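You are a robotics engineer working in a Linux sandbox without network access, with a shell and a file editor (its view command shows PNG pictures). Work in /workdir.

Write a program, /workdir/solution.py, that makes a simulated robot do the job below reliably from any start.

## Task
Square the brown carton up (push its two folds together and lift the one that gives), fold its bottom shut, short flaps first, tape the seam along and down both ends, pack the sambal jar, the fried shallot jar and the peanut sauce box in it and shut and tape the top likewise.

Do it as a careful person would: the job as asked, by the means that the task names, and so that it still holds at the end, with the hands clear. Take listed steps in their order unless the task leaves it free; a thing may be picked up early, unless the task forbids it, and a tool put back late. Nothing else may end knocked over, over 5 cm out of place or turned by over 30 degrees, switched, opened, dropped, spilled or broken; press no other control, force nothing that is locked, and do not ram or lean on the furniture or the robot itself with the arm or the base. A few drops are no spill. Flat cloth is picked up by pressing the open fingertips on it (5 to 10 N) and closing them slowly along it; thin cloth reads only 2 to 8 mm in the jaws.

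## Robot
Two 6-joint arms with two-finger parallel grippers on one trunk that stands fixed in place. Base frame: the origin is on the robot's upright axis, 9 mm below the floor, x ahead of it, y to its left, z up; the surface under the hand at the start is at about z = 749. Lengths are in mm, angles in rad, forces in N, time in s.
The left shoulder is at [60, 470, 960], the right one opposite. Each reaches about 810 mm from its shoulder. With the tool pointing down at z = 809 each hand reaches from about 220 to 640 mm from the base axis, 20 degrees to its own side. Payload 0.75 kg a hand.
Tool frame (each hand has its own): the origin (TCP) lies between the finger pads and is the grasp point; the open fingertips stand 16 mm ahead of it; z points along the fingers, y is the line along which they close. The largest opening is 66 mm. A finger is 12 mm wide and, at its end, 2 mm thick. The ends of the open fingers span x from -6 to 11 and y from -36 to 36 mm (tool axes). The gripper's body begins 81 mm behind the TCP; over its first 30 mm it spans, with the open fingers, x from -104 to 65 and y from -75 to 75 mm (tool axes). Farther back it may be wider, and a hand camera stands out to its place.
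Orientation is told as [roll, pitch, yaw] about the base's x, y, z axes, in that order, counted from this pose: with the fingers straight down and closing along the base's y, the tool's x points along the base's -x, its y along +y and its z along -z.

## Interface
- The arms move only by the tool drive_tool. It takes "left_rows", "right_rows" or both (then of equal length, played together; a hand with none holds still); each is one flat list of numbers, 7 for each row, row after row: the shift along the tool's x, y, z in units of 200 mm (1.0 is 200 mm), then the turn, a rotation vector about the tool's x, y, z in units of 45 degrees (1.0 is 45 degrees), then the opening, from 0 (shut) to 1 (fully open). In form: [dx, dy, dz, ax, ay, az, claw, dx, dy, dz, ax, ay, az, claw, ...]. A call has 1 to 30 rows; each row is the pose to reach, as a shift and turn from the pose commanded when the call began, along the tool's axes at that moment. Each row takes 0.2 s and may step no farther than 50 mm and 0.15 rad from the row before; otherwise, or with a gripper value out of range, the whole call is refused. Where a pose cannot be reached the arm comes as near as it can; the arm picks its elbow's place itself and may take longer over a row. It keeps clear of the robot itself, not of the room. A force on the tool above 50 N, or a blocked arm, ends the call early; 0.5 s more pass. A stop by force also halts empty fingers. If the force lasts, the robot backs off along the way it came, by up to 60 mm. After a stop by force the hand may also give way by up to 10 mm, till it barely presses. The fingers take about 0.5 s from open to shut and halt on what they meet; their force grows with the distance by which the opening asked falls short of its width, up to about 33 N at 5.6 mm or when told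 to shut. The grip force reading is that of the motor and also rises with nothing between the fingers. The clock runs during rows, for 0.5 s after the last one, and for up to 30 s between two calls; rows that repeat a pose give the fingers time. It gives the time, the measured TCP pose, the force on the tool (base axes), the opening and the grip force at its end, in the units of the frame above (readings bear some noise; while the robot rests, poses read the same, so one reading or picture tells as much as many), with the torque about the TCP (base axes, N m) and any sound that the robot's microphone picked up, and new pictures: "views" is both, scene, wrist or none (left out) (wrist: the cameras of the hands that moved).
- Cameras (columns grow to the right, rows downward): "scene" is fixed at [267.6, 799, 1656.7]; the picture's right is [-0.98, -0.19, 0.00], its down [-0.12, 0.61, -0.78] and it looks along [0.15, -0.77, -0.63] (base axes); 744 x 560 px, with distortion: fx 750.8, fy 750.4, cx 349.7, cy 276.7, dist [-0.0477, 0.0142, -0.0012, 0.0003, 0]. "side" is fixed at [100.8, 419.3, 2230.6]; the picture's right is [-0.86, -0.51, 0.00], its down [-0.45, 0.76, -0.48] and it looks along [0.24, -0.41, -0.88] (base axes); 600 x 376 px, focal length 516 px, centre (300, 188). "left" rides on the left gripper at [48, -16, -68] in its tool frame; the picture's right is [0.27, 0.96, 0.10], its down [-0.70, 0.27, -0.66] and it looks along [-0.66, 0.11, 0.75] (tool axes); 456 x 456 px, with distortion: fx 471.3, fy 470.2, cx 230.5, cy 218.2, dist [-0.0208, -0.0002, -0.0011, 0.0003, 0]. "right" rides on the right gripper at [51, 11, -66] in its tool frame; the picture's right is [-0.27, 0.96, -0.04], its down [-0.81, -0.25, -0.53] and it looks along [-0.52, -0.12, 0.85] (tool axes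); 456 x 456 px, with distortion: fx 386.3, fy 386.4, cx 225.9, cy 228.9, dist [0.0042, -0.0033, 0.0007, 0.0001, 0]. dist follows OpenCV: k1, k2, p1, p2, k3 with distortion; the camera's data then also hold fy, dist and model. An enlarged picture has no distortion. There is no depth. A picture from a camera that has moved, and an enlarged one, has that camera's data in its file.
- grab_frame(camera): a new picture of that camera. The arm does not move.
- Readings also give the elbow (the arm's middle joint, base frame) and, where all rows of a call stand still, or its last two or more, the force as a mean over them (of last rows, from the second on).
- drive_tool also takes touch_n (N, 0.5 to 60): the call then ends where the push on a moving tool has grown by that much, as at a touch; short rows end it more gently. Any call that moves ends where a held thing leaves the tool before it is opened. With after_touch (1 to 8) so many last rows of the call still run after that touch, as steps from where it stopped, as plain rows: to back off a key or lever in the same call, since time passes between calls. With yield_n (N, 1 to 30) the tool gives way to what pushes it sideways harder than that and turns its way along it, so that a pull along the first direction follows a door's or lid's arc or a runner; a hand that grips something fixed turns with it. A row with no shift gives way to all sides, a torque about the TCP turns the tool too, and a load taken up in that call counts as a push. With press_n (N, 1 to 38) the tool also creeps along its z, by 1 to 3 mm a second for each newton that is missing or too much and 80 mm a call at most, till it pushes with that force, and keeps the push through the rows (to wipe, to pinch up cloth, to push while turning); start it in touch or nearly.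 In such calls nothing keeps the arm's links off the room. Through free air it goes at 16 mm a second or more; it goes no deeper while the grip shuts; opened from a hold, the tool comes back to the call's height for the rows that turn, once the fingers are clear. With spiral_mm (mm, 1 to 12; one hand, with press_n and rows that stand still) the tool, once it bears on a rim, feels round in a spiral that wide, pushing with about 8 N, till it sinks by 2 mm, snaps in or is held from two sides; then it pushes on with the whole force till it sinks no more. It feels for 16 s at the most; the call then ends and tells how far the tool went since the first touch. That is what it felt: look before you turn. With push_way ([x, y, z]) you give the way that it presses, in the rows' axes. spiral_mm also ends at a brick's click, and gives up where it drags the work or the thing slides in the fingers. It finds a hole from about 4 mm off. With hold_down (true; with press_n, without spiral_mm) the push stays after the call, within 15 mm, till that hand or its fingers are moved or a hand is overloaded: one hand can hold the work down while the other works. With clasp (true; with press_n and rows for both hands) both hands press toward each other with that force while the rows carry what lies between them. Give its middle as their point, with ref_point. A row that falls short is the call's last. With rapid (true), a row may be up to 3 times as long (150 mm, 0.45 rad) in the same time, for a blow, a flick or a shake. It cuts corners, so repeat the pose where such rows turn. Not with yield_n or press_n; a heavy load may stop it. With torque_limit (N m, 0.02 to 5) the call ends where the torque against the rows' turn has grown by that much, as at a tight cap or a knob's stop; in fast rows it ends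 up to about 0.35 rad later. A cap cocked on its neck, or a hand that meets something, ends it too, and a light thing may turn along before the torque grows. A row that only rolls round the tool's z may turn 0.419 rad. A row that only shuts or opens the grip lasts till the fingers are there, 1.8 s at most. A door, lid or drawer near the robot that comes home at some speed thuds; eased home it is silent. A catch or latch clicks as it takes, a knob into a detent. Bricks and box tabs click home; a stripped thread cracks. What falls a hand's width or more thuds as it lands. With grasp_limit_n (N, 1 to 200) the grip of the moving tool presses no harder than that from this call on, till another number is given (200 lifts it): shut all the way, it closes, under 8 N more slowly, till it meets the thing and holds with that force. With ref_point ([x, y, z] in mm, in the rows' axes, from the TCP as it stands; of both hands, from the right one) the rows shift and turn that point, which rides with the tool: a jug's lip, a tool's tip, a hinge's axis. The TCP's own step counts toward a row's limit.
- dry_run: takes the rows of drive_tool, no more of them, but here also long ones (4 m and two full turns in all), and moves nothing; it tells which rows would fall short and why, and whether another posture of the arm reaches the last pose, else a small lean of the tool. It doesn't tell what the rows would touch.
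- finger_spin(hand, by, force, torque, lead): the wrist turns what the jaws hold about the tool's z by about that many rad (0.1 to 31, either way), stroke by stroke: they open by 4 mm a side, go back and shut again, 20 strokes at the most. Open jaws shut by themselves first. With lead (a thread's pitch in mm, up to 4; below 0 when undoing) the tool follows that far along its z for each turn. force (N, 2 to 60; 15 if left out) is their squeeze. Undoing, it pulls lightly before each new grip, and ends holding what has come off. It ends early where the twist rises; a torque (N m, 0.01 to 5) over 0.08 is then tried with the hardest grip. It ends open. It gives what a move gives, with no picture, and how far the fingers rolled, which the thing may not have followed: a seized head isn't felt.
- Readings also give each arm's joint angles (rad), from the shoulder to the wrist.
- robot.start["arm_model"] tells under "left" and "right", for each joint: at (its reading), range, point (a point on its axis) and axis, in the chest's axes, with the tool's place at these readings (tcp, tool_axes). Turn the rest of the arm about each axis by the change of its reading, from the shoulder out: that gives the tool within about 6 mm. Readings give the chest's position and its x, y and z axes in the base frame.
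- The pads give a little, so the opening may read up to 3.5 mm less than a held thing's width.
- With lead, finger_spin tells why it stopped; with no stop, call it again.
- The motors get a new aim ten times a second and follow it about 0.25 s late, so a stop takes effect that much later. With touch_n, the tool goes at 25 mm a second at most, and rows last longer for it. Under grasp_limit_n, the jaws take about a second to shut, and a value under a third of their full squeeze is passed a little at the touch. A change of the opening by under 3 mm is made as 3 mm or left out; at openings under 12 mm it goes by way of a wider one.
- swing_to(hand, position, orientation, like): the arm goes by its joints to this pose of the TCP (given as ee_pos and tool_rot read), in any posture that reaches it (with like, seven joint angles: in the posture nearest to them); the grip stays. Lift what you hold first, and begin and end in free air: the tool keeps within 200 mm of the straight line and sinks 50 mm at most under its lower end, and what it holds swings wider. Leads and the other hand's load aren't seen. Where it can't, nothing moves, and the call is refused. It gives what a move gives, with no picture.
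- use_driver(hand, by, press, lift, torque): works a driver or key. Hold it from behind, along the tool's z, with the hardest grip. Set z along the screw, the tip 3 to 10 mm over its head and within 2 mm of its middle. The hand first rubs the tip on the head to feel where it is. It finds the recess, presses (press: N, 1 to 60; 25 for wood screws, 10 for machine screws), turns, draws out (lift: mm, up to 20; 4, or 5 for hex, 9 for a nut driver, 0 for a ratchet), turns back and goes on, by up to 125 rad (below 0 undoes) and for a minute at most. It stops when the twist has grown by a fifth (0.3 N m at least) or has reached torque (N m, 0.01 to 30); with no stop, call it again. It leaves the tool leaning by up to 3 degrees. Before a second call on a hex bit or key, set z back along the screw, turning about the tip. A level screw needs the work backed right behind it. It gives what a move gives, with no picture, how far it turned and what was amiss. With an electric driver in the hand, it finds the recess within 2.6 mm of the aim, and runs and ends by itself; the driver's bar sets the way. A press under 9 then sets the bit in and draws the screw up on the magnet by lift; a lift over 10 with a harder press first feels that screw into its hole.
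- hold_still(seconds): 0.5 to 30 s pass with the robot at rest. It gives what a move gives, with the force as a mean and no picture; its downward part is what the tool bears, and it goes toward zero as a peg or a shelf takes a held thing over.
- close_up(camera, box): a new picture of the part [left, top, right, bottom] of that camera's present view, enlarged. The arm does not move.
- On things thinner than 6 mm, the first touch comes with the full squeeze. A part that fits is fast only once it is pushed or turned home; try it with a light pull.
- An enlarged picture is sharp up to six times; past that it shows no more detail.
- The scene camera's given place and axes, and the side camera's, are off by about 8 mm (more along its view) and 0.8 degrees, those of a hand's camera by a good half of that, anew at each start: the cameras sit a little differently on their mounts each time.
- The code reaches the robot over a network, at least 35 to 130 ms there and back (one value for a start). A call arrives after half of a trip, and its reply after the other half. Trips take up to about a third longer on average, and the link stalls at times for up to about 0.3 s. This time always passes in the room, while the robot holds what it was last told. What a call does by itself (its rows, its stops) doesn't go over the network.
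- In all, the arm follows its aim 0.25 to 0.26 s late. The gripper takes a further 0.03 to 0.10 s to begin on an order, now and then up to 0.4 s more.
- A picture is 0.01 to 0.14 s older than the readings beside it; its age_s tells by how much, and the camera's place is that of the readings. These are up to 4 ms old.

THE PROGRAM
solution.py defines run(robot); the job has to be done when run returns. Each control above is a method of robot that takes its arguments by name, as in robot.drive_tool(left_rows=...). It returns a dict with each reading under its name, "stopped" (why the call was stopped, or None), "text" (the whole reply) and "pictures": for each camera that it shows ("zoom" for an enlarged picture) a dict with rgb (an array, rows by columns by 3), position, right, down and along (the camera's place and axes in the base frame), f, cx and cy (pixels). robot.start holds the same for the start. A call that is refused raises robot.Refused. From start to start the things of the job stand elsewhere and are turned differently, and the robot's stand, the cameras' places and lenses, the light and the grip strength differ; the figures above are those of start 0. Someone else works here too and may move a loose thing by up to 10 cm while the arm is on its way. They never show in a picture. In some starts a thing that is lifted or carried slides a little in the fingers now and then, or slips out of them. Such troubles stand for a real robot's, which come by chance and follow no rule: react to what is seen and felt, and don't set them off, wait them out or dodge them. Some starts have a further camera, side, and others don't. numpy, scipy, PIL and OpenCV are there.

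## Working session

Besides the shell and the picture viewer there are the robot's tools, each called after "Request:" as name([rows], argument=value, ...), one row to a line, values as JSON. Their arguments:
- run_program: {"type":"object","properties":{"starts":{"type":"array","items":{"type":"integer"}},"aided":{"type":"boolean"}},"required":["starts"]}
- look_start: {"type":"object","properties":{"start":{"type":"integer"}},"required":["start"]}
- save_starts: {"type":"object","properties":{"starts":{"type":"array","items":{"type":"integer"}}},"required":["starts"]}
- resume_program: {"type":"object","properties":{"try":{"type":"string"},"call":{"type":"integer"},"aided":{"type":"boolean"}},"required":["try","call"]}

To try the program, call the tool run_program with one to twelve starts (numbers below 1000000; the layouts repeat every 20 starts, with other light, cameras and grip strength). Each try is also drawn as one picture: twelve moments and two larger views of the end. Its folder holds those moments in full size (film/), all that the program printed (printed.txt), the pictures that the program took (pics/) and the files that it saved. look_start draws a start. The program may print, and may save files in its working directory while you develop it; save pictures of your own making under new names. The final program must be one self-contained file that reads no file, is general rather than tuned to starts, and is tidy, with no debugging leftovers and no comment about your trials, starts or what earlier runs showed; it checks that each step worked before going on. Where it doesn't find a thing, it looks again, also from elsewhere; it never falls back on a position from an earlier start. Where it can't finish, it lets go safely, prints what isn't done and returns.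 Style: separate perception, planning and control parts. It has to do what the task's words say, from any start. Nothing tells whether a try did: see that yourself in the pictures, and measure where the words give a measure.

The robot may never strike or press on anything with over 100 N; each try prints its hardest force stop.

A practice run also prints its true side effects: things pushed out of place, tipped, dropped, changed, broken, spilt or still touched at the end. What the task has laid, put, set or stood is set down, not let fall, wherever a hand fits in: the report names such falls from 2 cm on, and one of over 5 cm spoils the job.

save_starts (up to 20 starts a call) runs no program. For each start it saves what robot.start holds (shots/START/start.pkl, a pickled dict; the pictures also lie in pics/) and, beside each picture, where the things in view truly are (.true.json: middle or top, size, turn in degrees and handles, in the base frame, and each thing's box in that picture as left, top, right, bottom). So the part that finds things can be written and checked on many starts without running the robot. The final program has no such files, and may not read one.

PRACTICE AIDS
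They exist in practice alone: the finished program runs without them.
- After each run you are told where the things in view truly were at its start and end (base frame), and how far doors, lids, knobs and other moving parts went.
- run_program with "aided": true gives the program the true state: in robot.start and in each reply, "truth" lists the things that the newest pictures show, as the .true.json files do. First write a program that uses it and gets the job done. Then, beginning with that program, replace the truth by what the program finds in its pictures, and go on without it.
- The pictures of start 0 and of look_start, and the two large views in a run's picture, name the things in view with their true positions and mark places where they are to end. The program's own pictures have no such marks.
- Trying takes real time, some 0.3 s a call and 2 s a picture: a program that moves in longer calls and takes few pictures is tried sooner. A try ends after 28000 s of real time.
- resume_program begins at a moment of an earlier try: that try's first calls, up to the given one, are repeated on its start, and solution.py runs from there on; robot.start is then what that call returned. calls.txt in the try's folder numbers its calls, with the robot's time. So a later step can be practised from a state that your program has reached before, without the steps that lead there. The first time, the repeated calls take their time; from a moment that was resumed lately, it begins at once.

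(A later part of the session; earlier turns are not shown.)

```bash
cd /workdir && cat src/g_route.py src/h_plan.py
```

```text
# ======================================================================================
# Planning: clearance and routes through free air
# ======================================================================================

TRUNK = Box.spanning((-400, -700, 0), (182, 700, 838))
ROOM = [TRUNK,
        Box.spanning((-900, -2000, 0), (-130, 2000, 3000)),
        Box.spanning((-900, -2000, 1480), (2000, 2000, 3000)),
        Box.spanning((-900, -2000, 0), (2000, -870, 3000)),
        Box.spanning((-900, 870, 0), (2000, 2000, 3000)),
        Box.spanning((780, -2000, 0), (2000, 2000, 3000)),
        Box.spanning((710, -2000, 1000), (2000, 2000, 3000))]
# Until the table is surveyed, the arms keep high over it, and higher still over its back.
TABLE_HEIGHT = 741.
UNSURVEYED = [Box.spanning((150, -1200, 0), (1500, 900, 850)), Box.spanning((620, -800, 0), (1500, 400, 1040))]
# The parts of the table (middle, half widths) in which things are looked for.
GOODS_AREA, GUN_AREA = ((470, 120), (290, 420)), ((460, -520), (290, 420))
# Places (x, y) at which the hands look in the survey, and the headings of their looks in degrees.
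SURVEY = {"left": [(350, 420, 20), (560, 420, 50), (600, 240, -20), (430, 80, -40)],
          "right": [(420, -640, -20), (600, -380, 0), (580, -120, 40)]}


class Space:
    """What one arm has to keep clear of: boxes, and the other arm in a posture."""

    ARM_GAP = 15.

    def __init__(self, rig, hand, boxes, other=None, opening=None, held=None):
        self.arm, drive, rest = rig.arms[hand], rig.drives[hand], rig.drives[OTHER[hand]]
        self.boxes = ROOM + list(boxes)
        self.opening = rig.opening(hand) if opening is None else opening
        self.held = drive.held if held is None else held
        centres, radii = rig.arms[OTHER[hand]].spheres(rest.goal if other is None else other,
                                                       rig.opening(OTHER[hand]), rest.held)
        self.other = centres[0], radii + self.ARM_GAP

    def clearances(self, postures):
        """For each posture, how far each of the arm's spheres is from anything."""
        centres, radii = self.arm.spheres(postures, self.opening, self.held)
        others, sizes = self.other
        square = (centres ** 2).sum(-1)[..., None] - 2 * centres @ others.T + (others ** 2).sum(-1)
        nearest = (np.sqrt(np.maximum(square, 0)) - sizes).min(-1)
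        for box in self.boxes:
            nearest = np.minimum(nearest, box.distance(centres))
        return nearest - radii

    def clearance(self, postures):
        return self.clearances(postures).min()

    def rate(self, poses, room=20.):
        """How well the arm can go through some poses (up to 1; below 0, not at all), and in which posture it begins.

        The rating falls near the joints' ends and with less room than this round the arm.
        """
        best = (-np.inf, None)
        for q in self.arm.postures(poses[0]):
            path = self.arm.follow(q, poses[1:], 30.)
            if path is not None and self.arm.unfolded(path).all():
                ease = min(self.arm.leeway(path).min() / .3, self.clearance(path) / room, 1)
                if ease * (1 if q[4] > 0 else .7) > best[0]:
                    best = (ease * (1 if q[4] > 0 else .7), q)
        return best

    def route(self, start, goal):
        """A joint path that keeps a wide margin if it can, and near its ends as much as they have themselves."""
        ends = np.array([start, goal])
        at_ends = self.clearances(ends)
        places = self.arm.spheres(ends, self.opening, self.held)[0]
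        weights = vec(600, 600, 450, 250, 300, 150) + (0 if self.held is None else 100)

        def line(a, b):
            return np.linspace(a, b, int(norm((b - a) * weights) / 22) + 2)

        def free(a, b):
            path = line(a, b)
            for postures in (path[4::8], path):
                if len(postures):
                    centres = self.arm.spheres(postures, self.opening, self.held)[0]
                    need = np.minimum(*(c - 1.5 + .2 * norm(centres - p) for c, p in zip(at_ends, places)))
                    if (self.clearances(postures) < np.minimum(need, margin)).any():
                        return False
                    if not self.arm.unfolded(postures).all():
                        return False
            return True

        for margin in (25, 14, 6):
            corners = [start, goal] if free(start, goal) else self._search(start, goal, free, weights)
            if corners:
                return np.concatenate([line(a, b) for a, b in itertools.pairwise(corners)])
        raise OutOfReach(f"the {self.arm.hand} arm finds no free way")

    def _search(self, start, goal, free, weights):
        """Corners of a free path, from two random trees grown toward each other; None if they do not meet."""
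        random = np.random.default_rng(0)
        spread = vec(.5, .7, .7, .8, .7, .6)
        low = np.maximum(np.minimum(start, goal) - spread, np.maximum(self.arm.low + .05, [-9, -9, .4, -9, -9, -9]))
        high = np.minimum(np.maximum(start, goal) + spread, self.arm.high - .05)
        low[4] = max(low[4], min(.25, start[4], goal[4]))
        trees = [[[start]], [[goal]]]
        for tree in trees:
            pose = self.arm.tool(tree[0][0])
            for away, distance in itertools.product((UP, -pose[:3, 2]), (50, 120)):
                q = self.arm.joints(shift(distance * away) @ pose, tree[0][0])
                if q is not None and free(tree[0][0], q):
                    tree.append(tree[0] + [q])

        def nearest(tree, q):
            return min(tree, key=lambda branch: norm((branch[-1] - q) * weights))

        for turn in range(1500):
            target = random.uniform(low, high)
            branch = nearest(trees[turn % 2], target)
            q = branch[-1] + (target - branch[-1]) * min(1, random.uniform(40, 300) / norm((target - branch[-1]) * weights))
            if not free(branch[-1], q):
                continue
            trees[turn % 2].append(branch + [q])
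            meeting = nearest(trees[1 - turn % 2], q)
            if free(q, meeting[-1]):
                corners = (branch + [q] + meeting[::-1])[::-1 if turn % 2 else 1]
                for _ in range(50):
                    (i, a), (j, b) = (divmod(t, 1) for t in np.sort(random.uniform(0, len(corners) - 1, 2)))
                    i, j = int(i), int(j)
                    a, b = (corners[k] + t * (corners[k + 1] - corners[k]) for k, t in ((i, a), (j, b)))
                    if i < j and free(a, b):
                        corners = corners[:i + 1] + [a, b] + corners[j + 1:]
                return corners
        return None


def travel(rig, hand, posture, boxes, speed=220.):
    """Take an arm through free air to a posture."""
    if np.abs(posture - rig.drives[hand].goal).max() > 1e-3:
        rig.traverse(hand, Space(rig, hand, boxes).route(rig.drives[hand].goal, posture), speed)


def viewpoint(cameras, space, target, ray, distance):
    """A free posture in which a hand's camera looks at a point, about along a ray and from a distance, or None."""
    random, arm = np.random.default_rng(0), space.arm
    back, upright = inv(cameras.mount(arm.hand)), UP + unit(level(target - arm.shoulder))
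    for spread in np.linspace(0, 1, 600):
        look = unit(ray + .4 * spread * random.normal(size=3))
        camera = frame(aim(look, y=upright + 8 * spread * random.normal(size=3)),
                       target - distance * (1 + .2 * spread * random.normal()) * look)
        q = arm.joints(camera @ spin(0, -.1) @ back)
        if q is not None and arm.leeway(q) > .12 and abs(q[3]) < 1.9 and arm.unfolded(q) and space.clearance(q) > 40:
            return q
    return None


def viewpoints(cameras, space, target, seed, count=60):
    """Random free postures in which a hand's camera looks at a point from above."""
    random, arm, found = np.random.default_rng(seed), space.arm, []
    back = inv(cameras.mount(arm.hand))
    for _ in range(60 * count):
        ray = unit(random.normal(size=3))
        if ray[2] > -.55:
            continue
        camera = frame(aim(ray, x=random.normal(size=3)), target - random.uniform(330, 560) * ray)
        q = arm.joints(camera @ spin(0, -.1) @ back)
        if q is not None and arm.leeway(q) > .12 and abs(q[3]) < 1.7 and abs(q[5]) < 2.2 \
                and arm.unfolded(q) and space.clearance(q) > 45:
            found.append(q)
            if len(found) == count:
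                break
    return np.reshape(found, (-1, 6))


def most_varied(postures, count, first):
    """Some postures that differ most from each other, in an order that keeps the ways short."""
    weights = vec(1.5, 1.5, 1.5, 1, 1.5, .7)
    chosen = list(postures[:1])
    while len(chosen) < min(count, len(postures)):
        chosen.append(max(postures, key=lambda q: norm((np.array(chosen) - q) * weights).min()))
    tour = [first]
    while chosen:
        tour.append(chosen.pop(int(np.argmin(norm(np.array(chosen) - tour[-1])))))
    return tour[1:]


# ======================================================================================
# Planning: where things go
# ======================================================================================

# Places (x, y, heading) for the carton at which both arms reach all that a step needs.
SQUARING, FOLDING, TAPING = (420, -45, rad(-85)), (420, 15, rad(-88)), (412, -60, rad(-64))
NUDGES = (-12, -8, rad(-2)), (-18, 0, rad(3)), (8, 10, rad(-3))      # from those, for when something is in a hand's way
GUN_AT_EASE, GUN_ROLLING = (430, -590, rad(20)), (470, -480, rad(-5))
SLOTS = {BOX: 0, JARS[0]: 1, JARS[1]: -1}    # along the carton, in the order of packing
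REST = {hand: frame(TOOL_DOWN, (300, -640 * END[hand], 1060)) for hand in HANDS}


def station(place, z):
    return planar(*place[:2], z, place[2])


def work_zone(table):
    """Boxes round what the carton and the hands sweep low over the table."""
    spans = [(SQUARING, (-245, -125, 0), (250, 125, 200)), (SQUARING, (0, -35, 0), (385, 35, 200)),
             (FOLDING, (-165, -140, 0), (165, 125, 200)), (FOLDING, (-232, -78, 55), (232, 78, 200)),
             (FOLDING, (-220, -35, 0), (220, 35, 200)), (FOLDING, (-365, -32, 62), (365, 32, 200)),
             (TAPING, (-125, -90, 0), (125, 90, 200)), (TAPING, (-295, -30, 0), (285, 30, 200))]
    return [Box.spanning(low, high, station(place, table)) for place, low, high in spans]


def room_round(box, boxes):
    """How far a box is from some others."""
    grid = np.meshgrid(*[np.linspace(-h, h, int(h / 12) + 2) for h in box.half])
    points = apply(box.pose, np.stack(grid, -1).reshape(-1, 3))
    return min(other.distance(points).min() for other in boxes)


def berth(good):
    """Spheres that cover a good and the open fingers beside it; at a jar, those may turn to wherever there is room."""
    fingers = [(0, 0 if good.round else side * 47, good.size[2]) for side in (-1, 1)]
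    return np.r_[good.spheres(), np.c_[apply(good.pose, fingers), [20, 20]]]


def out_of_zone(good, zone):
    """How far a good stands aside from those boxes of the work zone that reach down to it."""
    return min((box.distance(vec(x, y, box.pose[2, 3])) - radius + 5 for x, y, _, radius in good.spheres() for box in zone
                if box.pose[2, 3] - box.half[2] < good.pose[2, 3] + good.size[2] + 8), default=np.inf)


def spots(scene, good, zone, places):
    """Poses on the bare table for a good, each with the room that it has there."""
    boxes = scene.boxes("table", good.name)
    for (x, y), yaw in itertools.product(places, (0,) if good.round else (0, np.pi / 2)):
        there = replace(good, pose=planar(x, y, scene.table, heading(scene.corner[:, 0]) + yaw))
        centres, radii = np.hsplit(berth(there), [3])
        to_edge = inside(scene.corner, centres[:2]).min() - good.size[1] / 2
        if to_edge > 0:
            to_things = min((box.distance(centres) - radii[:, 0]).min() for box in boxes)
            yield min(to_edge + 5, to_things + 5, out_of_zone(there, zone)), there


def plan_parking(scene, arm, *anyway):
    """The goods that have to be moved (some named ones anyway), at places out of the work zone from where an arm can pack them."""
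    zone, options = work_zone(scene.table), []

    def in_reach(place, slack=0):
        return 270 - slack < norm(place[:2] - arm.shoulder[:2]) < (590 if SLOTS[good.name] > 0 else 548) + slack

    for good in scene.loose_goods():
        places = filter(in_reach, itertools.product(range(280, 660, 12), range(120, 480, 12)))
        found = [(min(room, 30) - norm(there.pose[:3, 3] - good.pose[:3, 3]) / 200, there)
                 for room, there in spots(scene, good, zone, places)]
        if in_reach(good.pose[:, 3], 12) and not good.fallen() and good.name not in anyway:
            found.append((min(out_of_zone(good, zone) + 10, 40), good))
        found.sort(key=lambda option: -option[0])
        options.append(found[:100] + found[100:400:5])
    require(all(options), "there is no room to set the goods aside")
    rooms = list(np.ix_(*[[room for room, _ in found] for found in options]))
    spheres = [np.array([berth(there) for _, there in found]) for found in options]
    for i, j in itertools.combinations(range(len(options)), 2):
        a, b = spheres[i][:, None, :, None], spheres[j][None, :, None]
        between = (norm(a[..., :2] - b[..., :2]) - a[..., 3] - b[..., 3]).min((2, 3))
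        rooms.append(np.minimum(between + 3, 32).reshape(np.broadcast_shapes(rooms[i].shape, rooms[j].shape)))
    moves = sum(np.ix_(*[[float(there is not scene.goods[there.name]) for _, there in found] for found in options]))
    worth = -5 * np.log(sum(np.exp(-room / 5) for room in rooms)) - 4 * moves
    places = [found[k][1] for found, k in zip(options, np.unravel_index(worth.argmax(), worth.shape))]
    return sorted((there for there in places if there is not scene.goods[there.name]),
                  key=lambda there: (not there.round, norm(scene.goods[there.name].pose[:3, 3] - arm.shoulder)))


def plan_gun_aside(scene):
    """The nearest pose toward the right arm's side at which the gun is out of the work zone."""
    poses = [blend(scene.gun.pose, station(GUN_AT_EASE, scene.table), t) for t in (0, .4, .6, .8, 1)]
    zone = work_zone(scene.table)
    return max(poses, key=lambda pose: min(15, *(room_round(box, zone) for box in Gun(pose).boxes())))


def plan_drag(scene, goal):
    """Poses of the flat carton's middle as its base goes to a pose, turning it where there is room.

    It turns with the fingertips only while it slides, so a short way is drawn out into loops.
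    """
    start, middle, boxes = scene.carton.base(scene.table), shift(BLANK.OFFSET * X), scene.boxes("table", "carton")
    distance, angle = gap(start @ middle, goal @ middle)
    loops = max(0, int(np.ceil((400 * angle - distance) / 110)))

    def way(lateness):
        return [frame(blend(start, goal, t ** lateness)[:3, :3],
                      blend(start @ middle, goal @ middle, t)[:3, 3] + 18 * (along(np.pi * (2 * loops * t + .5)) - Y))
                for t in np.linspace(0, 1, 9 + 8 * loops)]

    def room(poses):
        return sum(min(20, room_round(Box(pose, vec(*BLANK.HALF, 10)), boxes)) for pose in poses)

    return max(map(way, (1, 3, .5)), key=room)


# ======================================================================================
# Planning: how the hands take hold and move
# ======================================================================================

@dataclass
class Reach:
    """Tool poses for one hand, how well its arm goes through them, and its posture at the first."""
    rating: float
    posture: np.ndarray
    poses: list


def best_reach(space, ways, room=20.):
    return max((Reach(*space.rate(poses, room), poses) for poses in ways), key=lambda reach: reach.rating)


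def grip_on(good, tilt, roll=0.):
    """Tool pose in a good's frame, leaning toward its x and rolled across that: round its top, or round a fallen jar's middle."""
    depth = good.size[2] / 2 if good.fallen() else (14 if good.round else 19) * (1 - tilt / 6)
    return tips_at(vec(5 * np.sin(tilt), 0, good.size[2] - depth), expm(roll * X) @ aim(lean(X, tilt), y=Y))


def plan_grasp(space, good, grip, look=True):
    """The way down to a good: from high above it, perhaps by a pose to look from, by just above it, to round it."""
    outward = heading(good.pose[:3, 3] - space.arm.shoulder) - heading(good.pose[:, 0])
    if good.fallen():
        yaws = rad([0, 20, -20])
    elif good.round:
        yaws = outward + rad([0, 30, -30, 60, -60, 90, -90, 135, -135])
    else:
        yaws = sorted((0, np.pi), key=lambda yaw: abs(wrap(yaw - outward)))
    ways = [[shift(z * UP) @ good.pose @ spin(2, yaw) @ grip for z in (110, 42 + 40 * abs(grip[2, 1]), 0)] for yaw in yaws]
    return best_reach(space, [[above, *[hover @ shift(20 * X)] * look, hover, grasp] for above, hover, grasp in ways], 15)


def way_round(hover, grasp):
    """The last of the way down to a good. A rolled hand brings its lower finger to the good's side before the upper one passes."""
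    upper = grasp[2, 1] * level(grasp[:3, 1])
    return [shift(-22 * upper) @ hover, *[shift(z * UP + far * upper) @ grasp for z, far in ((12, -22), (10, 14), (0, 14))]]


@dataclass
class Carry:
    """The ways of a hand down to a good and to a new place for it, and the good as it is to stand there."""
    hand: str
    pick: Reach
    put: Reach
    there: Good

    @property
    def rating(self):
        return min(self.pick.rating, self.put.rating)


def plan_carry(space, good, there):
    """How a hand carries a good to a new place, leaning no more than it has to."""
    tilts, rolls = (55, 66, 90, 110, 125) if good.fallen() else (0, 20, 40, 55), (0,) if good.round else (0, 22, -22)
    plans = []
    for tilt, roll in itertools.product(rad(tilts), rad(rolls)):
        grip = grip_on(good, tilt, roll)
        plan = Carry(space.arm.hand, plan_grasp(space, good, grip), plan_grasp(space, there, grip, look=False), there)
        plans.append((min(plan.rating, .25 if roll else 1) / (1 + tilt), plan))
    return max(plans, key=lambda plan: plan[0])[1]


def plan_handover(scene, spaces, good):
    """How a hand carries a good to between both arms, or None. A fallen jar that neither can stand up is turned on the way."""
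    found = sorted(spots(scene, good, [], itertools.product(range(330, 540, 24), range(-60, 300, 24))),
                   key=lambda spot: norm(spot[1].pose[:2, 3] - (400, 20)) / 10 - min(spot[0], 40))
    places = [there for room, there in found[:6] if room > 5]
    options = [("right", there) for there in places] + [("left", there) for there in places[:2]]
    if good.fallen():
        options += [(hand, moved(there, 0, 0, yaw).toppled())
                    for there in places[:2] for yaw in rad([135, 90, 180, 45, 225]) for hand in HANDS]
    plans = (plan_carry(spaces[hand], good, there) for hand, there in options)
    return next((plan for plan in plans if plan.rating > .12), None)


def plan_pull(scene, spaces, good):
    """A hand, its reach and the outcome for drawing a far box nearer under the fingertips; lengthwise, so that it does not tip."""
    plans, top = [], apply(good.pose, good.size[2] * UP)
    for step in (along(angle) for angle in rad(np.arange(105, 256, 15))):
        places = [replace(good, pose=shift(distance * step) @ good.pose) for distance in (35, 70, 110)]
        room = min(room_round(place.box(), scene.boxes("table", good.name)) for place in places)
        for (hand, space), tilt in itertools.product(spaces.items(), rad([35, 48, 60])):
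            R = aim(lean(top - space.arm.shoulder, tilt), x=-UP)
            touch = tips_at(top - 6 * R[:, 0], R)
            reach = best_reach(space, [[shift(50 * UP) @ touch, touch, shift(110 * step) @ touch]], 15)
            worth = min(reach.rating, .4, room / 30) * (abs(step @ good.pose[:3, 0]) - step[0])
            plans.append((worth, hand, reach, places[-1]))
    return max(plans, key=lambda plan: plan[0])[1:]


def plan_packing(space, carton, good):
    """How the left hand carries a good into the carton.

    The box stands across the middle and a jar at each end; to reach the right end, the hand
    leans. Its wide parts stay over the side whose flap is bent open.
    """
    slot, inner = SLOTS[good.name], Carton.HALF[0] - Carton.BOARD / 2
    place = (slot * (inner - max(good.size[0] / 2, 28) - 5), -18) if slot else (0, -12)
    floor = 2 * Carton.BOARD - Carton.OUTER[2]
    there = replace(good, pose=carton.pose @ planar(*place, floor, heading(slot * X if slot else -Y)))
    plans = []
    for tilt in rad([15, 22, 30] if slot > 0 else [0]):
        grip, inward = grip_on(there, tilt), -(slot or 1) * carton.pose[:3, 0]
        way = [shift(z * UP + d * inward) @ there.pose @ grip for z, d in ((188, 22 if slot else 55), (90, 22), (55, 0), (0, 0))]
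        plans.append(Carry("left", plan_grasp(space, good, grip), best_reach(space, [way], 4), there))
    return max(plans, key=lambda plan: plan.rating)


def stop_pose(base, tilt, height=0.):
    """The left hand with its fingertips' edges at the flat carton's left fold."""
    R = aim(lean(X, tilt), x=-X)
    return base @ tips_at(vec(-114, 0, height) - 6 * R[:, 0], R)


def scoop_pose(base, place, height, toward):
    """The right hand, pointing in a direction, with its outer fingertip at a place along the flat carton."""
    R = aim(toward, x=-Y)
    return base @ tips_at(vec(place, 0, height) + OPENING / 2 * R[:, 1], R)


def turning_path(start, goal, roll, lift):
    """Poses of the carton from one to another, lifted and rolled about its length by an angle on the way."""
    top = max(start[2, 3], goal[2, 3]) + lift
    raised = [shift((top - pose[2, 3]) * UP) @ pose for pose in (start, goal @ spin(0, -roll))]
    shares = np.linspace(0, 1, 3 + int(abs(roll) / .3))
    return [start, *[blend(*raised, t) @ spin(0, t * roll) for t in shares], goal]


def clasp_poses(hand, path, line, offset):
    """Tool poses that bring the open fingertips to a short wall of the carton, keep them there along its path, and leave.

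    The fingertips lie along a line, at an offset from the wall's middle (both in the carton's
    frame). The hand rocks about that line, so that at either end it comes from a little above,
    or else from its own arm's side. From farther above it would slip.
    """
    inward = -END[hand] * unit(X - line[0] * line)

    def rock(pose):
        toward = heading(pose[:3, :3] @ inward)
        aside = np.clip(wrap(END[hand] * rad(75) - toward), -.2, .2)
        wish = pose[:3, :3].T @ lean(along(toward + aside), rad(81))
        return np.arctan2(np.cross(inward, wish) @ line, inward @ wish)

    rocks = np.linspace(rock(path[0]), rock(path[-1]), len(path) - 2)
    poses = [pose @ tips_at(offset + END[hand] * (Carton.OUTER[0] + 6 * abs(np.sin(r))) * X, expm(r * line) @ aim(inward, y=line))
             for pose, r in zip(path, [rocks[0], *rocks, rocks[-1]])]
    come, leave = (END[hand] * pose[:3, 0] for pose in (path[0], path[-1]))
    return [shift(22 * come + 10 * UP) @ poses[0], *poses, shift(12 * leave) @ poses[-1], shift(35 * leave + 50 * UP) @ poses[-1]]


def plan_clasp(spaces, start, goals, rolls, lift, line, offset):
    """The first of some goals to which the carton can well be carried between both hands, and each hand's reach for that."""
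    plans = []
    for goal, roll in itertools.product(goals, rolls):
        path = turning_path(start, goal, roll, lift)
        reaches = {h: best_reach(spaces[h], [clasp_poses(h, path, way, offset) for way in (line, -line)], 8) for h in HANDS}
        plans.append((min(reach.rating for reach in reaches.values()), goal, reaches))
        if roll == rolls[-1] and max(plan[0] for plan in plans) > .15:
            break
    return max(plans, key=lambda plan: plan[0])[1:]


def straddle_pose(carton, hand, place, roll, opening):
    """A hand with its lower fingertip over a short flap and its upper finger outside the far long flap.

    place is that fingertip's distance from the carton's middle and its height over the long flaps' hinges.
    While the flaps stand, the two hands push a little out of line, against the tube's bent to fall flat.
    """
    end, pitch = END[hand], rad(32)
    across = np.cos(roll) * Y + np.sin(roll) * vec(-end * np.sin(pitch), 0, np.cos(pitch))
    lower = vec(end * place[0], 28 + end * np.clip(place[1] / 8, 0, 3), Carton.HINGE[1] + place[1])
    return carton.pose @ tips_at(lower + across * (opening / 2 + 1), aim(lean(-end * X, np.pi / 2 - pitch), y=end * across))


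def on_short_flap(angle, lever):
    """The place of a fingertip on a short flap's outer face."""
    return 100 - lever * np.sin(angle) + 5 * np.cos(angle), -3.8 + lever * np.cos(angle) + 5 * np.sin(angle)


def flap_poses(carton, side, angles, point, R):
    """Tool poses (axes R in the carton's frame) with the fingertips at a point of a flap's frame as it turns."""
    return [tips_at(apply(carton.flap(side, angle), point), carton.pose[:3, :3] @ R) for angle in angles]


def plan_laying(space, carton, side):
    """A long flap's angles as a shut hand lays it flat, and that hand's reach: two poses to come near, those, and three to ease off.

    Both hands work near the right end, or the one's push would turn the carton about the other.
    """
    first, offset = carton.flaps[UPPER, side], 50 if side == NEAR else -50
    angles = np.linspace(first, np.pi / 2, int((np.pi / 2 - first) / .3) + 2)
    leans = [(45, 42), (35, 42), (40, 35), (35, 28)] if side == NEAR else [(190, 42), (200, 50), (190, 58)]
    ways = []
    for (toward, tilt), x in itertools.product(rad(leans), (-UP, UP)):
        R = aim(lean(along(toward), tilt), x=x)
        near = flap_poses(carton, side, [first], (26 + 20 * max(0, -np.sin(first)), offset, 58), R)[0]
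        ways.append([near @ shift(-45 * UP), near, *flap_poses(carton, side, angles, (6, offset, 53), R),
                     *flap_poses(carton, side, rad([75, 60, 45]), (8, offset, 53), R)])
    return angles, best_reach(space, ways, 10)


def astride_pose(carton, height):
    """The left hand with one fingertip on each long flap."""
    return carton.pose @ tips_at(vec(-55, 0, 53.6 + height), aim(lean(X, rad(30)), x=-X))


def steadying_pose(carton, height):
    """The shut left hand on the carton's far edge, beside the gun's way. It lies almost flat, or its tip would pierce the board."""
    R = aim(lean(along(rad(-48)), rad(65)), x=-UP)
    return carton.pose @ tips_at(vec(-62, 56 + height / 2, 53.6 + height), R) @ spin(2, rad(270))


def taping_pose(carton, place, height, pitch):
    """Tool pose that hangs the gun over the seam, with its roller's axis at a place along the carton and a height."""
    R = np.c_[-UP, X, -Y] @ spin(2, -pitch)[:3, :3]
    return carton.pose @ frame(R, vec(place, 0, height) - R @ Gun.ROLLER)


def gun_lift(gun, table, ease):
    """Poses of the gun from lying to hanging from its handle.

    Lifted flat it would tip in the fingers, so it is first slid toward where the arm is at
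    ease, and stood up on its roll's rim.
    """
    spot = blend(gun.pose, station(GUN_AT_EASE, table), ease)

    def rolled(angle, height):
        return shift(height * UP) @ spot @ about(Gun.ROLL + Gun.ROLL_RADIUS * Y, -rad(angle) * X)

    return [gun.pose, *map(rolled, (0, 20, 45, 70, 85), (0, -3, -3, -1, 60)),
            rolled(90, 170) @ about(Gun.GRASP[:3, 3], rad(60) * UP)]


def plan_gun_roll(space, gun, table):
    """The way down to a fallen gun's handle and on with it, rolling it on its edge till it tips a quarter turn toward its plate."""
    edge, turns = {1: ((64, 6), (58, 45)), 2: ((64, 54), (82, 76)), 3: ((-62, 3), (-55, -42))}[gun.quarters]
    edge, downs = vec(Gun.ROLL[0], *edge), (-gun.pose[2, :3], -spin(0, gun.quarters * np.pi / 2)[:3, 2])
    here, ways = planar(*apply(gun.pose, edge)[:2], table, heading(gun.pose[:, 0])), []
    for ease, turn, down, x in itertools.product((0, .5, 1), rad(turns), downs, (-X, X)):
        pivot, grasp = blend(here, station(GUN_ROLLING, table), ease), tips_at(vec(-62, -18, 29) + 8 * down, aim(down, x=x))
        poses = [gun.pose @ grasp, pivot @ inv(here) @ gun.pose @ grasp]
        poses += [pivot @ spin(0, t * turn - gun.quarters * np.pi / 2) @ shift(-edge) @ grasp for t in (.3, .65, 1)]
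        ways.append([poses[0] @ shift(-60 * UP), *poses, shift(10 * UP) @ poses[-1] @ shift(-55 * UP)])
    return best_reach(space, ways, 6)


def plan_gun_lift(space, gun, table):
    """The way down to the gun and on with it until it hangs."""
    reaches = []
    for ease in (0, .35, .7, 1):
        poses = [pose @ Gun.GRASP for pose in gun_lift(gun, table, ease)]
        reaches.append(best_reach(space, [[shift(70 * UP) @ poses[0], *poses]], 15))
    return max(reaches, key=lambda reach: min(reach.rating, .6))
```

```bash
cd /workdir && cat src/i_skills.py
```

```text
# ======================================================================================
# Control: the skills
# ======================================================================================

class Skills:
    """What the hands do to the things. Each skill begins and ends with empty hands in free air."""

    def __init__(self, rig, eyes):
        self.rig, self.eyes, self.scene = rig, eyes, eyes.scene

    def space(self, hand, *but, opening=OPENING):
        """What a hand has to keep clear of while it works on some things."""
        other = OTHER[hand]
        return Space(self.rig, hand, self.scene.boxes(*but), self.rig.arms[other].joints(REST[other]), opening)

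    def begin(self, hand, reach, opening=None, speed=220.):
        """Bring a hand to the first pose of a reach."""
        require(reach.rating > 0, f"the {hand} hand cannot reach its work", OutOfReach)
        if opening is not None:
            self.rig.open(hand, opening)
        travel(self.rig, hand, reach.posture, self.scene.boxes(), speed)

    def begin_at_carton(self, hand, poses, opening):
        self.begin(hand, best_reach(self.space(hand, "carton", *self.scene.packed, opening=opening), [poses]), opening)

    def back_off(self):
        """After a mishap, stop pushing, let go and draw the hands back from whatever they are near."""
        rig, scene = self.rig, self.scene
        if scene.in_hand == "gun":
            scene.gun = Gun(planar(*rig.tips("right")[:2], scene.table, heading(scene.gun.pose[:, 0])))
        scene.in_hand = None
        with contextlib.suppress(Trouble):
            rig.relax(*HANDS)
        for hand in HANDS:
            with contextlib.suppress(Trouble):
                if rig.drives[hand].held is not None or 1 < rig.opening(hand) < 30:
                    rig.release(hand, max(44, min(rig.opening(hand) + 14, OPENING)))
                if Space(rig, hand, self.scene.boxes()).clearance(rig.drives[hand].goal) < 20:
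                    rig.move_by(hand, 30 * UP - 60 * rig.goal(hand)[:3, 2], 60)
                rig.restart(hand)

    # ---- The goods

    def pull_box(self):
        """Draw the box, which neither hand can grasp where it is, nearer."""
        rig, scene = self.rig, self.scene
        hand, reach, there = plan_pull(scene, {h: self.space(h, BOX) for h in HANDS}, scene.goods[BOX])
        self.eyes.rest(OTHER[hand])
        self.begin(hand, reach, OPENING)
        rig.settle(hand)
        self.eyes.check_good(BOX, hand)
        rig.move({hand: reach.poses[1]}, 40, opening=24)
        rig.press({hand: -7 * UP})
        rig.move({hand: reach.poses[2]}, 50)
        rig.relax(hand)
        scene.goods[BOX] = there
        rig.move_by(hand, 60 * UP)

    def carry(self, plan):
        """Take a good by one reach and set it down by another; where that fails, set it back."""
        rig, scene, name = self.rig, self.scene, plan.there.name
        hand, pick, put = plan.hand, plan.pick, plan.put
        require(put.rating > 0, f"the {name} cannot be set down where it should", OutOfReach)
        planned = scene.goods[name].pose
        self.begin(hand, pick, OPENING)
        rig.move({hand: pick.poses[1]}, settle=True)
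        good = self.eyes.check_good(name, hand)
        above, _, hover, grasp = (good.pose @ inv(planned) @ pose for pose in pick.poses)
        rig.move({hand: way_round(hover, grasp)}, 50)
        width = rig.grip(hand, 20 if good.round else 15)
        rig.take(hand, good.spheres(), .2, good.box().pose[:3, 3], good.pose[:3, 3])
        require(.6 * good.size[1] < width < good.size[1] + 10, f"the fingers missed the {name}")
        rig.move({hand: above})
        require(rig.holds(hand), f"the {name} slipped from the fingers")
        lifted, scene.in_hand = rig.drives[hand].goal, name
        try:
            self.begin(hand, put, speed=160)
            self.set_down(hand, put.poses, replace(good, pose=plan.there.pose))
        finally:
            if rig.holds(hand):
                rig.move({hand: shift(max(0, put.poses[0][2, 3] - rig.goal(hand)[2, 3]) * UP) @ rig.goal(hand)})
                travel(rig, hand, lifted, scene.boxes(), 160)
                self.set_down(hand, [above, hover, grasp], good)

    def set_down(self, hand, poses, good):
        """Lower a held good through some poses till it is felt to be borne, let go and go back."""
        rig = self.rig
        rig.settle(hand)
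        for pose in [*poses[1:-1], shift(14 * UP) @ poses[-1]]:
            rig.move({hand: pose}, 90)
            require(rig.holds(hand), f"the {good.name} slipped from the fingers")
            require(rig.lag(hand)[2] < 9, f"the {good.name} meets something on its way down")
        hanging = rig.lag(hand)[2]
        for depth in (4, 9, 14):
            if rig.lag(hand)[2] < hanging + 3:
                rig.move({hand: shift(-depth * UP) @ poses[-1]}, 30)
        require(rig.lag(hand)[2] >= hanging + 3, f"nothing bears the {good.name}")
        rig.release(hand, min(rig.opening(hand) + 14, OPENING))
        self.scene.goods[good.name], self.scene.in_hand = good, None
        rig.move({hand: poses[-2::-1]}, 120)

    # ---- The flat carton

    def drag_carton(self, goal):
        """Slide the flat carton under the fingertips till its base is at a pose."""
        rig, way = self.rig, plan_drag(self.scene, goal)
        holds = [tips_at(vec(0, 0, 10 + 6 * np.sin(tilt)), aim(lean(Y, tilt), y=side * X))
                 for tilt in rad([0, 14]) for side in (-1, 1)]
        reach = best_reach(self.space("right", "carton"),
                           [[shift(40 * UP) @ way[0] @ hold, *[pose @ hold for pose in way]] for hold in holds], 8)
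        self.begin("right", reach, OPENING)
        rig.settle("right")
        self.eyes.check_carton("right")
        rig.move({"right": reach.poses[1]}, 40)
        rig.press({"right": -8 * UP})
        rig.move({"right": reach.poses[2:]}, 70)
        self.scene.carton = Carton.lying(goal, self.scene.carton.skew)
        rig.relax("right")
        rig.move_by("right", 70 * UP)

    def square_carton(self):
        """Push the folds together, lift the right one and lay the tube over till its creases keep it square."""
        rig, base = self.rig, self.scene.carton.base(self.scene.table)
        length = base[:3, 0]

        def low(place, height):
            return scoop_pose(base, place, height, lean(-X, rad(45)))

        def swung(angle, toward, rise=2.6):
            return scoop_pose(base, hinge + 140 * np.cos(rad(angle)), rise + 140 * np.sin(rad(angle)), toward)

        stop = [stop_pose(base, rad(tilt)) for tilt in (24, 32, 42, 50, 50)]
        self.begin_at_carton("left", [shift(40 * UP) @ stop[0]], OPENING)
        self.begin_at_carton("right", [low(262, 40)], OPENING)
        rig.settle(*HANDS)
        self.eyes.check_carton(*HANDS)
        rig.move({"left": stop[0], "right": low(262, 1.4)}, 40)
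        rig.press({"left": -10 * UP, "right": -5 * UP})
        base = shift(np.clip(rig.lag("right")[2], -4, 4) * UP) @ base
        rig.move({"right": low(262, 16)}, 40, push={"right": 0 * UP})
        rig.move({"right": low(252, 7.5)}, 40, settle=True)
        rig.move({"right": low(234, 7.5)}, 30)
        hinge = 94 + rig.lag("right") @ length
        for angle, force in ((3, 10), (6, 14), (12, 13), (20, 9), (32, 5)):
            rig.move({"right": swung(angle, lean(-X, rad(45)))}, 40, push={"right": -force * length})
        for (angle, force, tilt), pose in zip(((50, 3, 35), (70, 2, 22), (85, 2, 12), (98, 2, 5)), stop[1:]):
            rig.move({"left": pose, "right": swung(angle, lean(-X, rad(tilt)))}, 50,
                     push={"left": -4 * UP, "right": -force * length})
        rig.move({"right": swung(98, -UP)}, 50, push={"right": -2 * length - 10 * UP})
        rig.relax("left")
        rig.move_by("left", 150 * UP - 130 * length)
        over = [swung(angle, lean(Y, rad(15)), 6) for angle in np.linspace(100, 133, 6)]
        rig.move({"right": over[1:]}, 50, push={"right": -length - 4 * UP})
        rig.wait(12)
        rig.move({"right": over[::-1]}, 50, push={"right": -2 * UP})
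        rig.move({"right": swung(96, lean(Y, rad(15)), 26)}, 50, push={"right": 0 * UP})
        rig.move_by("right", 50 * UP)
        self.scene.carton = Carton.lying(self.scene.carton.base(self.scene.table), 0.)

    # ---- The squared carton

    def clasp_carton(self, goal, rolls, lift, hold, force=8.):
        """Take the carton by its short walls between both hands and set it down at a pose, or as near as there is room."""
        rig, carton = self.rig, self.scene.carton
        start = carton.pose @ shift(Carton.HALF[1] * np.sin(carton.skew) * X)
        spaces = {h: self.space(h, "carton", *self.scene.packed, opening=60) for h in HANDS}
        goal, plan = plan_clasp(spaces, start, [shift(-short * Y) @ goal for short in (0, 15, 35, 60)], rolls, lift, *hold)

        def part(index):
            return {h: plan[h].poses[index] for h in HANDS}

        def squeeze(pose):
            return {h: -force * END[h] * pose[:3, 0] for h in HANDS}

        for hand in HANDS:
            self.begin(hand, plan[hand], 60)
        rig.settle(*HANDS)
        self.eyes.check_carton(*HANDS)
        rig.move(part(1), 40)
        rig.press(squeeze(start))
        rig.move(part(2), 60)
        rig.move(part(slice(3, -3)), 80, push=squeeze(goal))
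        rig.move(part(-3), 50)
        self.scene.carton = replace(carton, pose=goal, skew=0.)
        rig.relax(*HANDS)
        rig.move(part(slice(-2, None)), 60)

    def shift_carton(self, goal):
        """Slide the full carton to a pose, or carry the empty one there; the open tube is held a little past square meanwhile."""
        carton = self.scene.carton
        if self.scene.packed:
            self.clasp_carton(goal, [0], 0, (Y, 20 * UP), 11)
        elif carton.shut(LOWER):
            self.clasp_carton(goal, [0], 15, (Y, 20 * UP))
        else:
            self.clasp_carton(goal, [0], 15, (Y if carton.folded() else along(rad(96)), 5 * UP))

    def fold_flaps(self):
        """Fold the upper short flaps in and the long ones over them, and hold those down till their creases set.

        Short flaps that are let go spring up and block the long ones. So each hand holds one
        down with a finger while its other finger brings the far long flap over it.
        """
        rig, carton = self.rig, self.scene.carton
        length = carton.pose[:3, 0]

        def straddle(hand, keys):
            return [straddle_pose(carton, hand, place, rad(roll), opening) for place, roll, opening in keys]

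        def both(keys, inward, down):
            rig.move({h: straddle(h, keys) for h in HANDS}, 40, opening=keys[-1][2],
                     push={h: -END[h] * inward * length - down * UP for h in HANDS})

        def short(*arc):
            return [(on_short_flap(rad(angle), lever), 12, OPENING) for angle, lever in arc]

        def withdraw(hand):
            rig.move({hand: straddle(hand, [(held, 78, 60)])}, 40, opening=60, push={hand: -5 * UP})
            rig.move({hand: straddle(hand, [((84, 8), 78, 60)])}, 30, push={hand: 0 * UP})
            rig.move({hand: straddle(hand, [((135, 22), 78, 60), ((150, 90), 60, 60)])}, 80)

        def lay_flat(hand, side):
            angles, reach = plan_laying(Space(rig, hand, self.scene.boxes("carton", *self.scene.packed), opening=0), carton, side)
            self.begin(hand, reach, 0)
            rig.settle(hand)
            rig.move({hand: reach.poses[1:3]}, 60)
            for pose, angle in zip(reach.poses[3:], angles[1:]):
                force = -4 * carton.flap(side, angle)[:3, 0]
                rig.move({hand: pose, OTHER[hand]: rig.goal(OTHER[hand])}, 60,
                         push={hand: force, OTHER[hand]: -15 * UP - level(force)})
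            rig.press({hand: -11 * UP, OTHER[hand]: -11 * UP})
            require(abs(rig.lag(hand)[2]) < 9 and norm(rig.lag(hand)) < 25, "a long flap does not go down")
            carton.flaps[UPPER, side] = np.pi / 2
            return reach.poses[-3:]

        held, first = (74, -4), [((135, 40), 12, OPENING)]
        for hand in HANDS:
            self.begin_at_carton(hand, straddle(hand, first + [(held, 12, OPENING), (held, 78, 42)]), OPENING)
        rig.settle(*HANDS)
        self.eyes.check_carton(*HANDS)
        both(short((0, 45)), 0, 0)
        both(short((20, 45)), 3.5, 1)
        both(short((35, 43), (50, 40)), 3, 3.5)
        both(short((65, 36), (80, 30), (100, 26)), -1, 9)
        require(all(abs(rig.lag(h)[2]) < 8 for h in HANDS), "a short flap does not go down")
        both([(held, 43, OPENING)], 0, 10)
        both([(held, 66, 56)], 0, 11)
        both([(held, 78, 42)], 0, 11)
        carton.flaps[UPPER, :NEAR] = rad([90, 52, 90])
        rig.press({"right": -15 * UP})
        withdraw("left")
        easing = {"left": lay_flat("left", NEAR)}
        withdraw("right")
        carton.flaps[UPPER, FAR] = rad(30)
        easing["right"] = lay_flat("right", FAR)
        rig.wait(12)
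        rig.move(easing, 40, push={h: 0 * UP for h in HANDS})
        rig.move({h: shift(50 * UP + 40 * END[h] * length) @ rig.goal(h) for h in HANDS})
        carton.flaps[UPPER] = rad([88, 52, 88, 52])

    def open_near_flap(self):
        """Bend the near long flap outward to let a hand in, holding the carton by the far one."""
        rig, carton = self.rig, self.scene.carton
        pinch = flap_poses(carton, FAR, [carton.flaps[UPPER, FAR]], (0, 15, 26), aim(lean(X, rad(20)), y=Y))[0]
        first, R = carton.flaps[UPPER, NEAR], aim(lean(-X, rad(35)), y=-Y)
        angles = np.linspace(first, rad(-100), 7)
        outside = shift(-OPENING / 2 * carton.pose[:3, 1])
        inside, *arc = (outside @ pose for pose in flap_poses(carton, NEAR, [first], (-20, 5, 55), R)
                        + flap_poses(carton, NEAR, angles, (-3, 5, 55), R))
        self.begin_at_carton("left", [shift(75 * UP) @ pinch, pinch], 50)
        self.begin_at_carton("right", [shift(45 * UP) @ inside, *arc], OPENING)
        rig.settle(*HANDS)
        self.eyes.check_carton(*HANDS)
        rig.move({"left": pinch, "right": inside}, 70)
        rig.grip("left")
        rig.move({"left": pinch, "right": arc[0]}, 50, push={"left": -6 * UP})
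        for pose, angle in zip(arc[1:], angles[1:]):
            force = 3.5 * carton.flap(NEAR, angle)[:3, 0]
            rig.move({"left": pinch, "right": pose}, 50, push={"left": -6 * UP - level(force), "right": force})
        rig.wait(10)
        rig.move({"left": [pinch] * 4, "right": arc[-2:-6:-1]}, 50, push={"left": -3 * UP, "right": 0 * UP})
        rig.release("left", 50)
        rig.move({h: shift(80 * UP) @ rig.goal(h) for h in HANDS})
        carton.flaps[UPPER, NEAR] = rad(-58)

    # ---- The tape gun

    def grip_gun(self, reach, mass):
        """Shut the right hand on the gun's handle, by a reach that was planned for the gun as last seen."""
        rig, scene = self.rig, self.scene
        self.begin("right", reach, 44)
        rig.settle("right")
        gun = self.eyes.check_gun()
        if scene.gun_home is None:
            scene.gun_home = gun.pose
        rig.move({"right": [shift(z * UP) @ gun.pose @ Gun.GRASP for z in (50, 0)]}, 50)
        width = rig.grip("right")
        rig.take("right", gun.spheres(), mass, *apply(gun.pose, [Gun.BALANCE, Gun.ROLLER]))
        require(15 < width < 28, "the fingers missed the gun's handle")
        scene.in_hand = "gun"

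    def leave_gun(self, pose):
        self.rig.release("right", 44)
        self.scene.gun, self.scene.in_hand = Gun(pose), None
        self.rig.move_by("right", 80 * UP)

    def slide_gun(self, goal):
        """Slide the gun over the table to a pose."""
        way = [blend(self.scene.gun.pose, goal, t) @ Gun.GRASP for t in np.linspace(0, 1, 5)]
        self.grip_gun(best_reach(self.space("right", "gun", opening=44), [[shift(70 * UP) @ way[0], *way]]), 0)
        self.rig.move({"right": way[1:]}, 80)
        self.leave_gun(goal)

    def roll_gun(self):
        """Tip the fallen gun a quarter turn toward lying as it should."""
        rig, scene = self.rig, self.scene
        reach = plan_gun_roll(self.space("right", "gun", opening=44), scene.gun, scene.table)
        self.begin("right", reach, OPENING)
        rig.settle("right")
        rig.move({"right": reach.poses[1]}, 50)
        require(15 < rig.grip("right") < 38, "the fingers missed the gun's handle")
        rig.move({"right": reach.poses[2:-1]}, 60)
        rig.release("right", 58)
        rig.move({"right": reach.poses[-1]}, 40)

    def tape_seam(self):
        """Pick the gun up till it hangs from the right hand, tape the upper seam and lay the gun down again.

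        The left hand holds the carton till the gun is away, or tape that is not cut would drag it along.
        """
        rig, scene = self.rig, self.scene
        lift = plan_gun_lift(self.space("right", "gun", opening=44), scene.gun, scene.table)
        self.grip_gun(lift, Gun.MASS)
        rig.move({"right": lift.poses[2:]}, 90)
        require(rig.holds("right"), "the gun slipped from the fingers")
        hanging = rig.drives["right"].goal
        try:
            whole = self.run_tape()
        except Trouble:
            with contextlib.suppress(Trouble):
                rig.relax("right")
                rig.move_by("right", 70 * UP, 60)
            raise
        finally:
            if rig.holds("right"):
                travel(rig, "right", hanging, scene.boxes(), 150)
                rig.move({"right": lift.poses[:0:-1]}, 80)
                self.leave_gun(lift.poses[1] @ inv(Gun.GRASP))
        rig.relax("left")
        rig.move_by("left", 70 * UP)
        return whole

    def run_tape(self):
        """With the gun in hand, tape up the right end, along the seam and down the left end, and cut the tape.

        Tells whether one whole strip was heard to come off the roll.
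        """
        rig, scene, carton = self.rig, self.scene, self.scene.carton
        length, grasp = carton.pose[:3, 0], Gun.GRASP
        wall, top = Carton.OUTER[[0, 2]] + Gun.ROLLER_RADIUS

        def poses(*keys):
            hold = grasp @ spin(2, -rig.twist("right"))
            return [taping_pose(carton, place, height, rad(pitch)) @ hold for place, height, pitch in keys]

        def roller():
            gun = rig.tool("right") @ spin(2, rig.twist("right")) @ inv(grasp)
            return apply(inv(carton.pose) @ gun, Gun.ROLLER)[[0, 2]]

        def let_up(key):
            """Take the roller off the carton, as far as the gun springs back in the fingers."""
            for _ in range(6):
                twist = rig.twist("right")
                rig.move({"right": poses(key)}, 40, push={"right": 0 * UP})
                if abs(rig.twist("right") - twist) < rad(1):
                    break

        def hop(*keys):
            """The roller would catch in the notch at a corner, so it goes round through the air."""
            let_up(keys[0])
            rig.move({"right": poses(*keys[1:])}, 70, settle=True)

        def lay(first, last, toward, force):
            """Roll from key to key; more slowly and harder where no tape is heard to come off the roll."""
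            first, way = vec(*first), np.subtract(last, first)
            span, gone, misses, rips = norm(way[:2]), 0, 0, rig.sounds.count("rip")
            rig.move({"right": poses(first)}, 30)
            while misses < 9:
                rig.move({"right": poses(first + way * gone / span)}, 30, push={"right": force * toward})
                reached = max(gone, (roller() - first[:2]) @ way[:2] / span)
                if rig.sounds.count("rip") == rips:
                    gone, misses, force = gone + 1, misses + 1, force + .6
                elif reached > span - 7:
                    return
                else:
                    gone, misses, rips = min(reached + 20, span), 0, rig.sounds.count("rip")
            let_up(first + way * gone / span - 12 * vec(toward @ length, toward[2], 0))
            raise Trouble("the tape does not take")

        rig.sounds = ""
        self.begin_at_carton("left", [astride_pose(carton, 55), astride_pose(carton, 0)], OPENING)
        rig.settle("left")
        self.eyes.check_carton("left")
        rig.move({"left": astride_pose(carton, 0)}, 40, push={"left": -14 * UP})
        carton.flaps[UPPER] = np.pi / 2
        way = poses((wall + 15, top + 5, -8), (wall + 15, 0, -8), (0, top, -8), (-wall, top, -57), (-wall, 3, -57))
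        self.begin("right", best_reach(self.space("right", "carton", *scene.packed, opening=22), [way]), speed=150)
        rig.settle("right")
        require(abs(rig.twist("right")) < rad(4), "the gun hangs askew in the fingers")
        grasp = self.eyes.check_hold()
        rig.move({"right": poses((wall + 15, 7, -8))}, 70, settle=True)
        lay((wall, 7, -8), (wall, 40, -8), -length, 4.5)
        hop((wall + 12, 42, -8), (wall + 6, top, -8), (wall - 5, top + 12, -4), (92, top + 11, -4))
        lay((92, top, -4), (10, top, -7), -UP, 7)
        rig.move({"left": astride_pose(carton, 12)}, 30, push={"left": 0 * UP})
        rig.move_by("left", 60 * UP - 40 * length)
        self.begin_at_carton("left", [steadying_pose(carton, 33), steadying_pose(carton, 0)], 0)
        rig.settle("left")
        rig.move({"left": steadying_pose(carton, 0)}, 40)
        rig.press({"left": -15 * UP})
        lay((-10, top, -7), (-96, top, -10), -UP, 7)
        hop((-94, top + 13, -10), (-105, top + 15, -55), (-wall - 10, top + 6, -57), (-wall - 10, 41, -57))
        lay((-wall, 41, -57), (-wall, 21, -57), length, 4)
        whole = "snap" not in rig.sounds
        rig.move({"right": poses((-wall, 8, -57))}, 30)
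        height = roller()[1]
        for step, pitch in enumerate((-48, -41, -34, -27, -20)):
            rig.move({"right": poses((-wall, height - step, pitch))}, 30, push={"right": 4 * length})
            if rig.sounds.endswith("snap"):
                break
        let_up((-wall - 16, height, -30))
        rig.move({"right": poses((-wall - 36, 130, -25))})
        return whole
```

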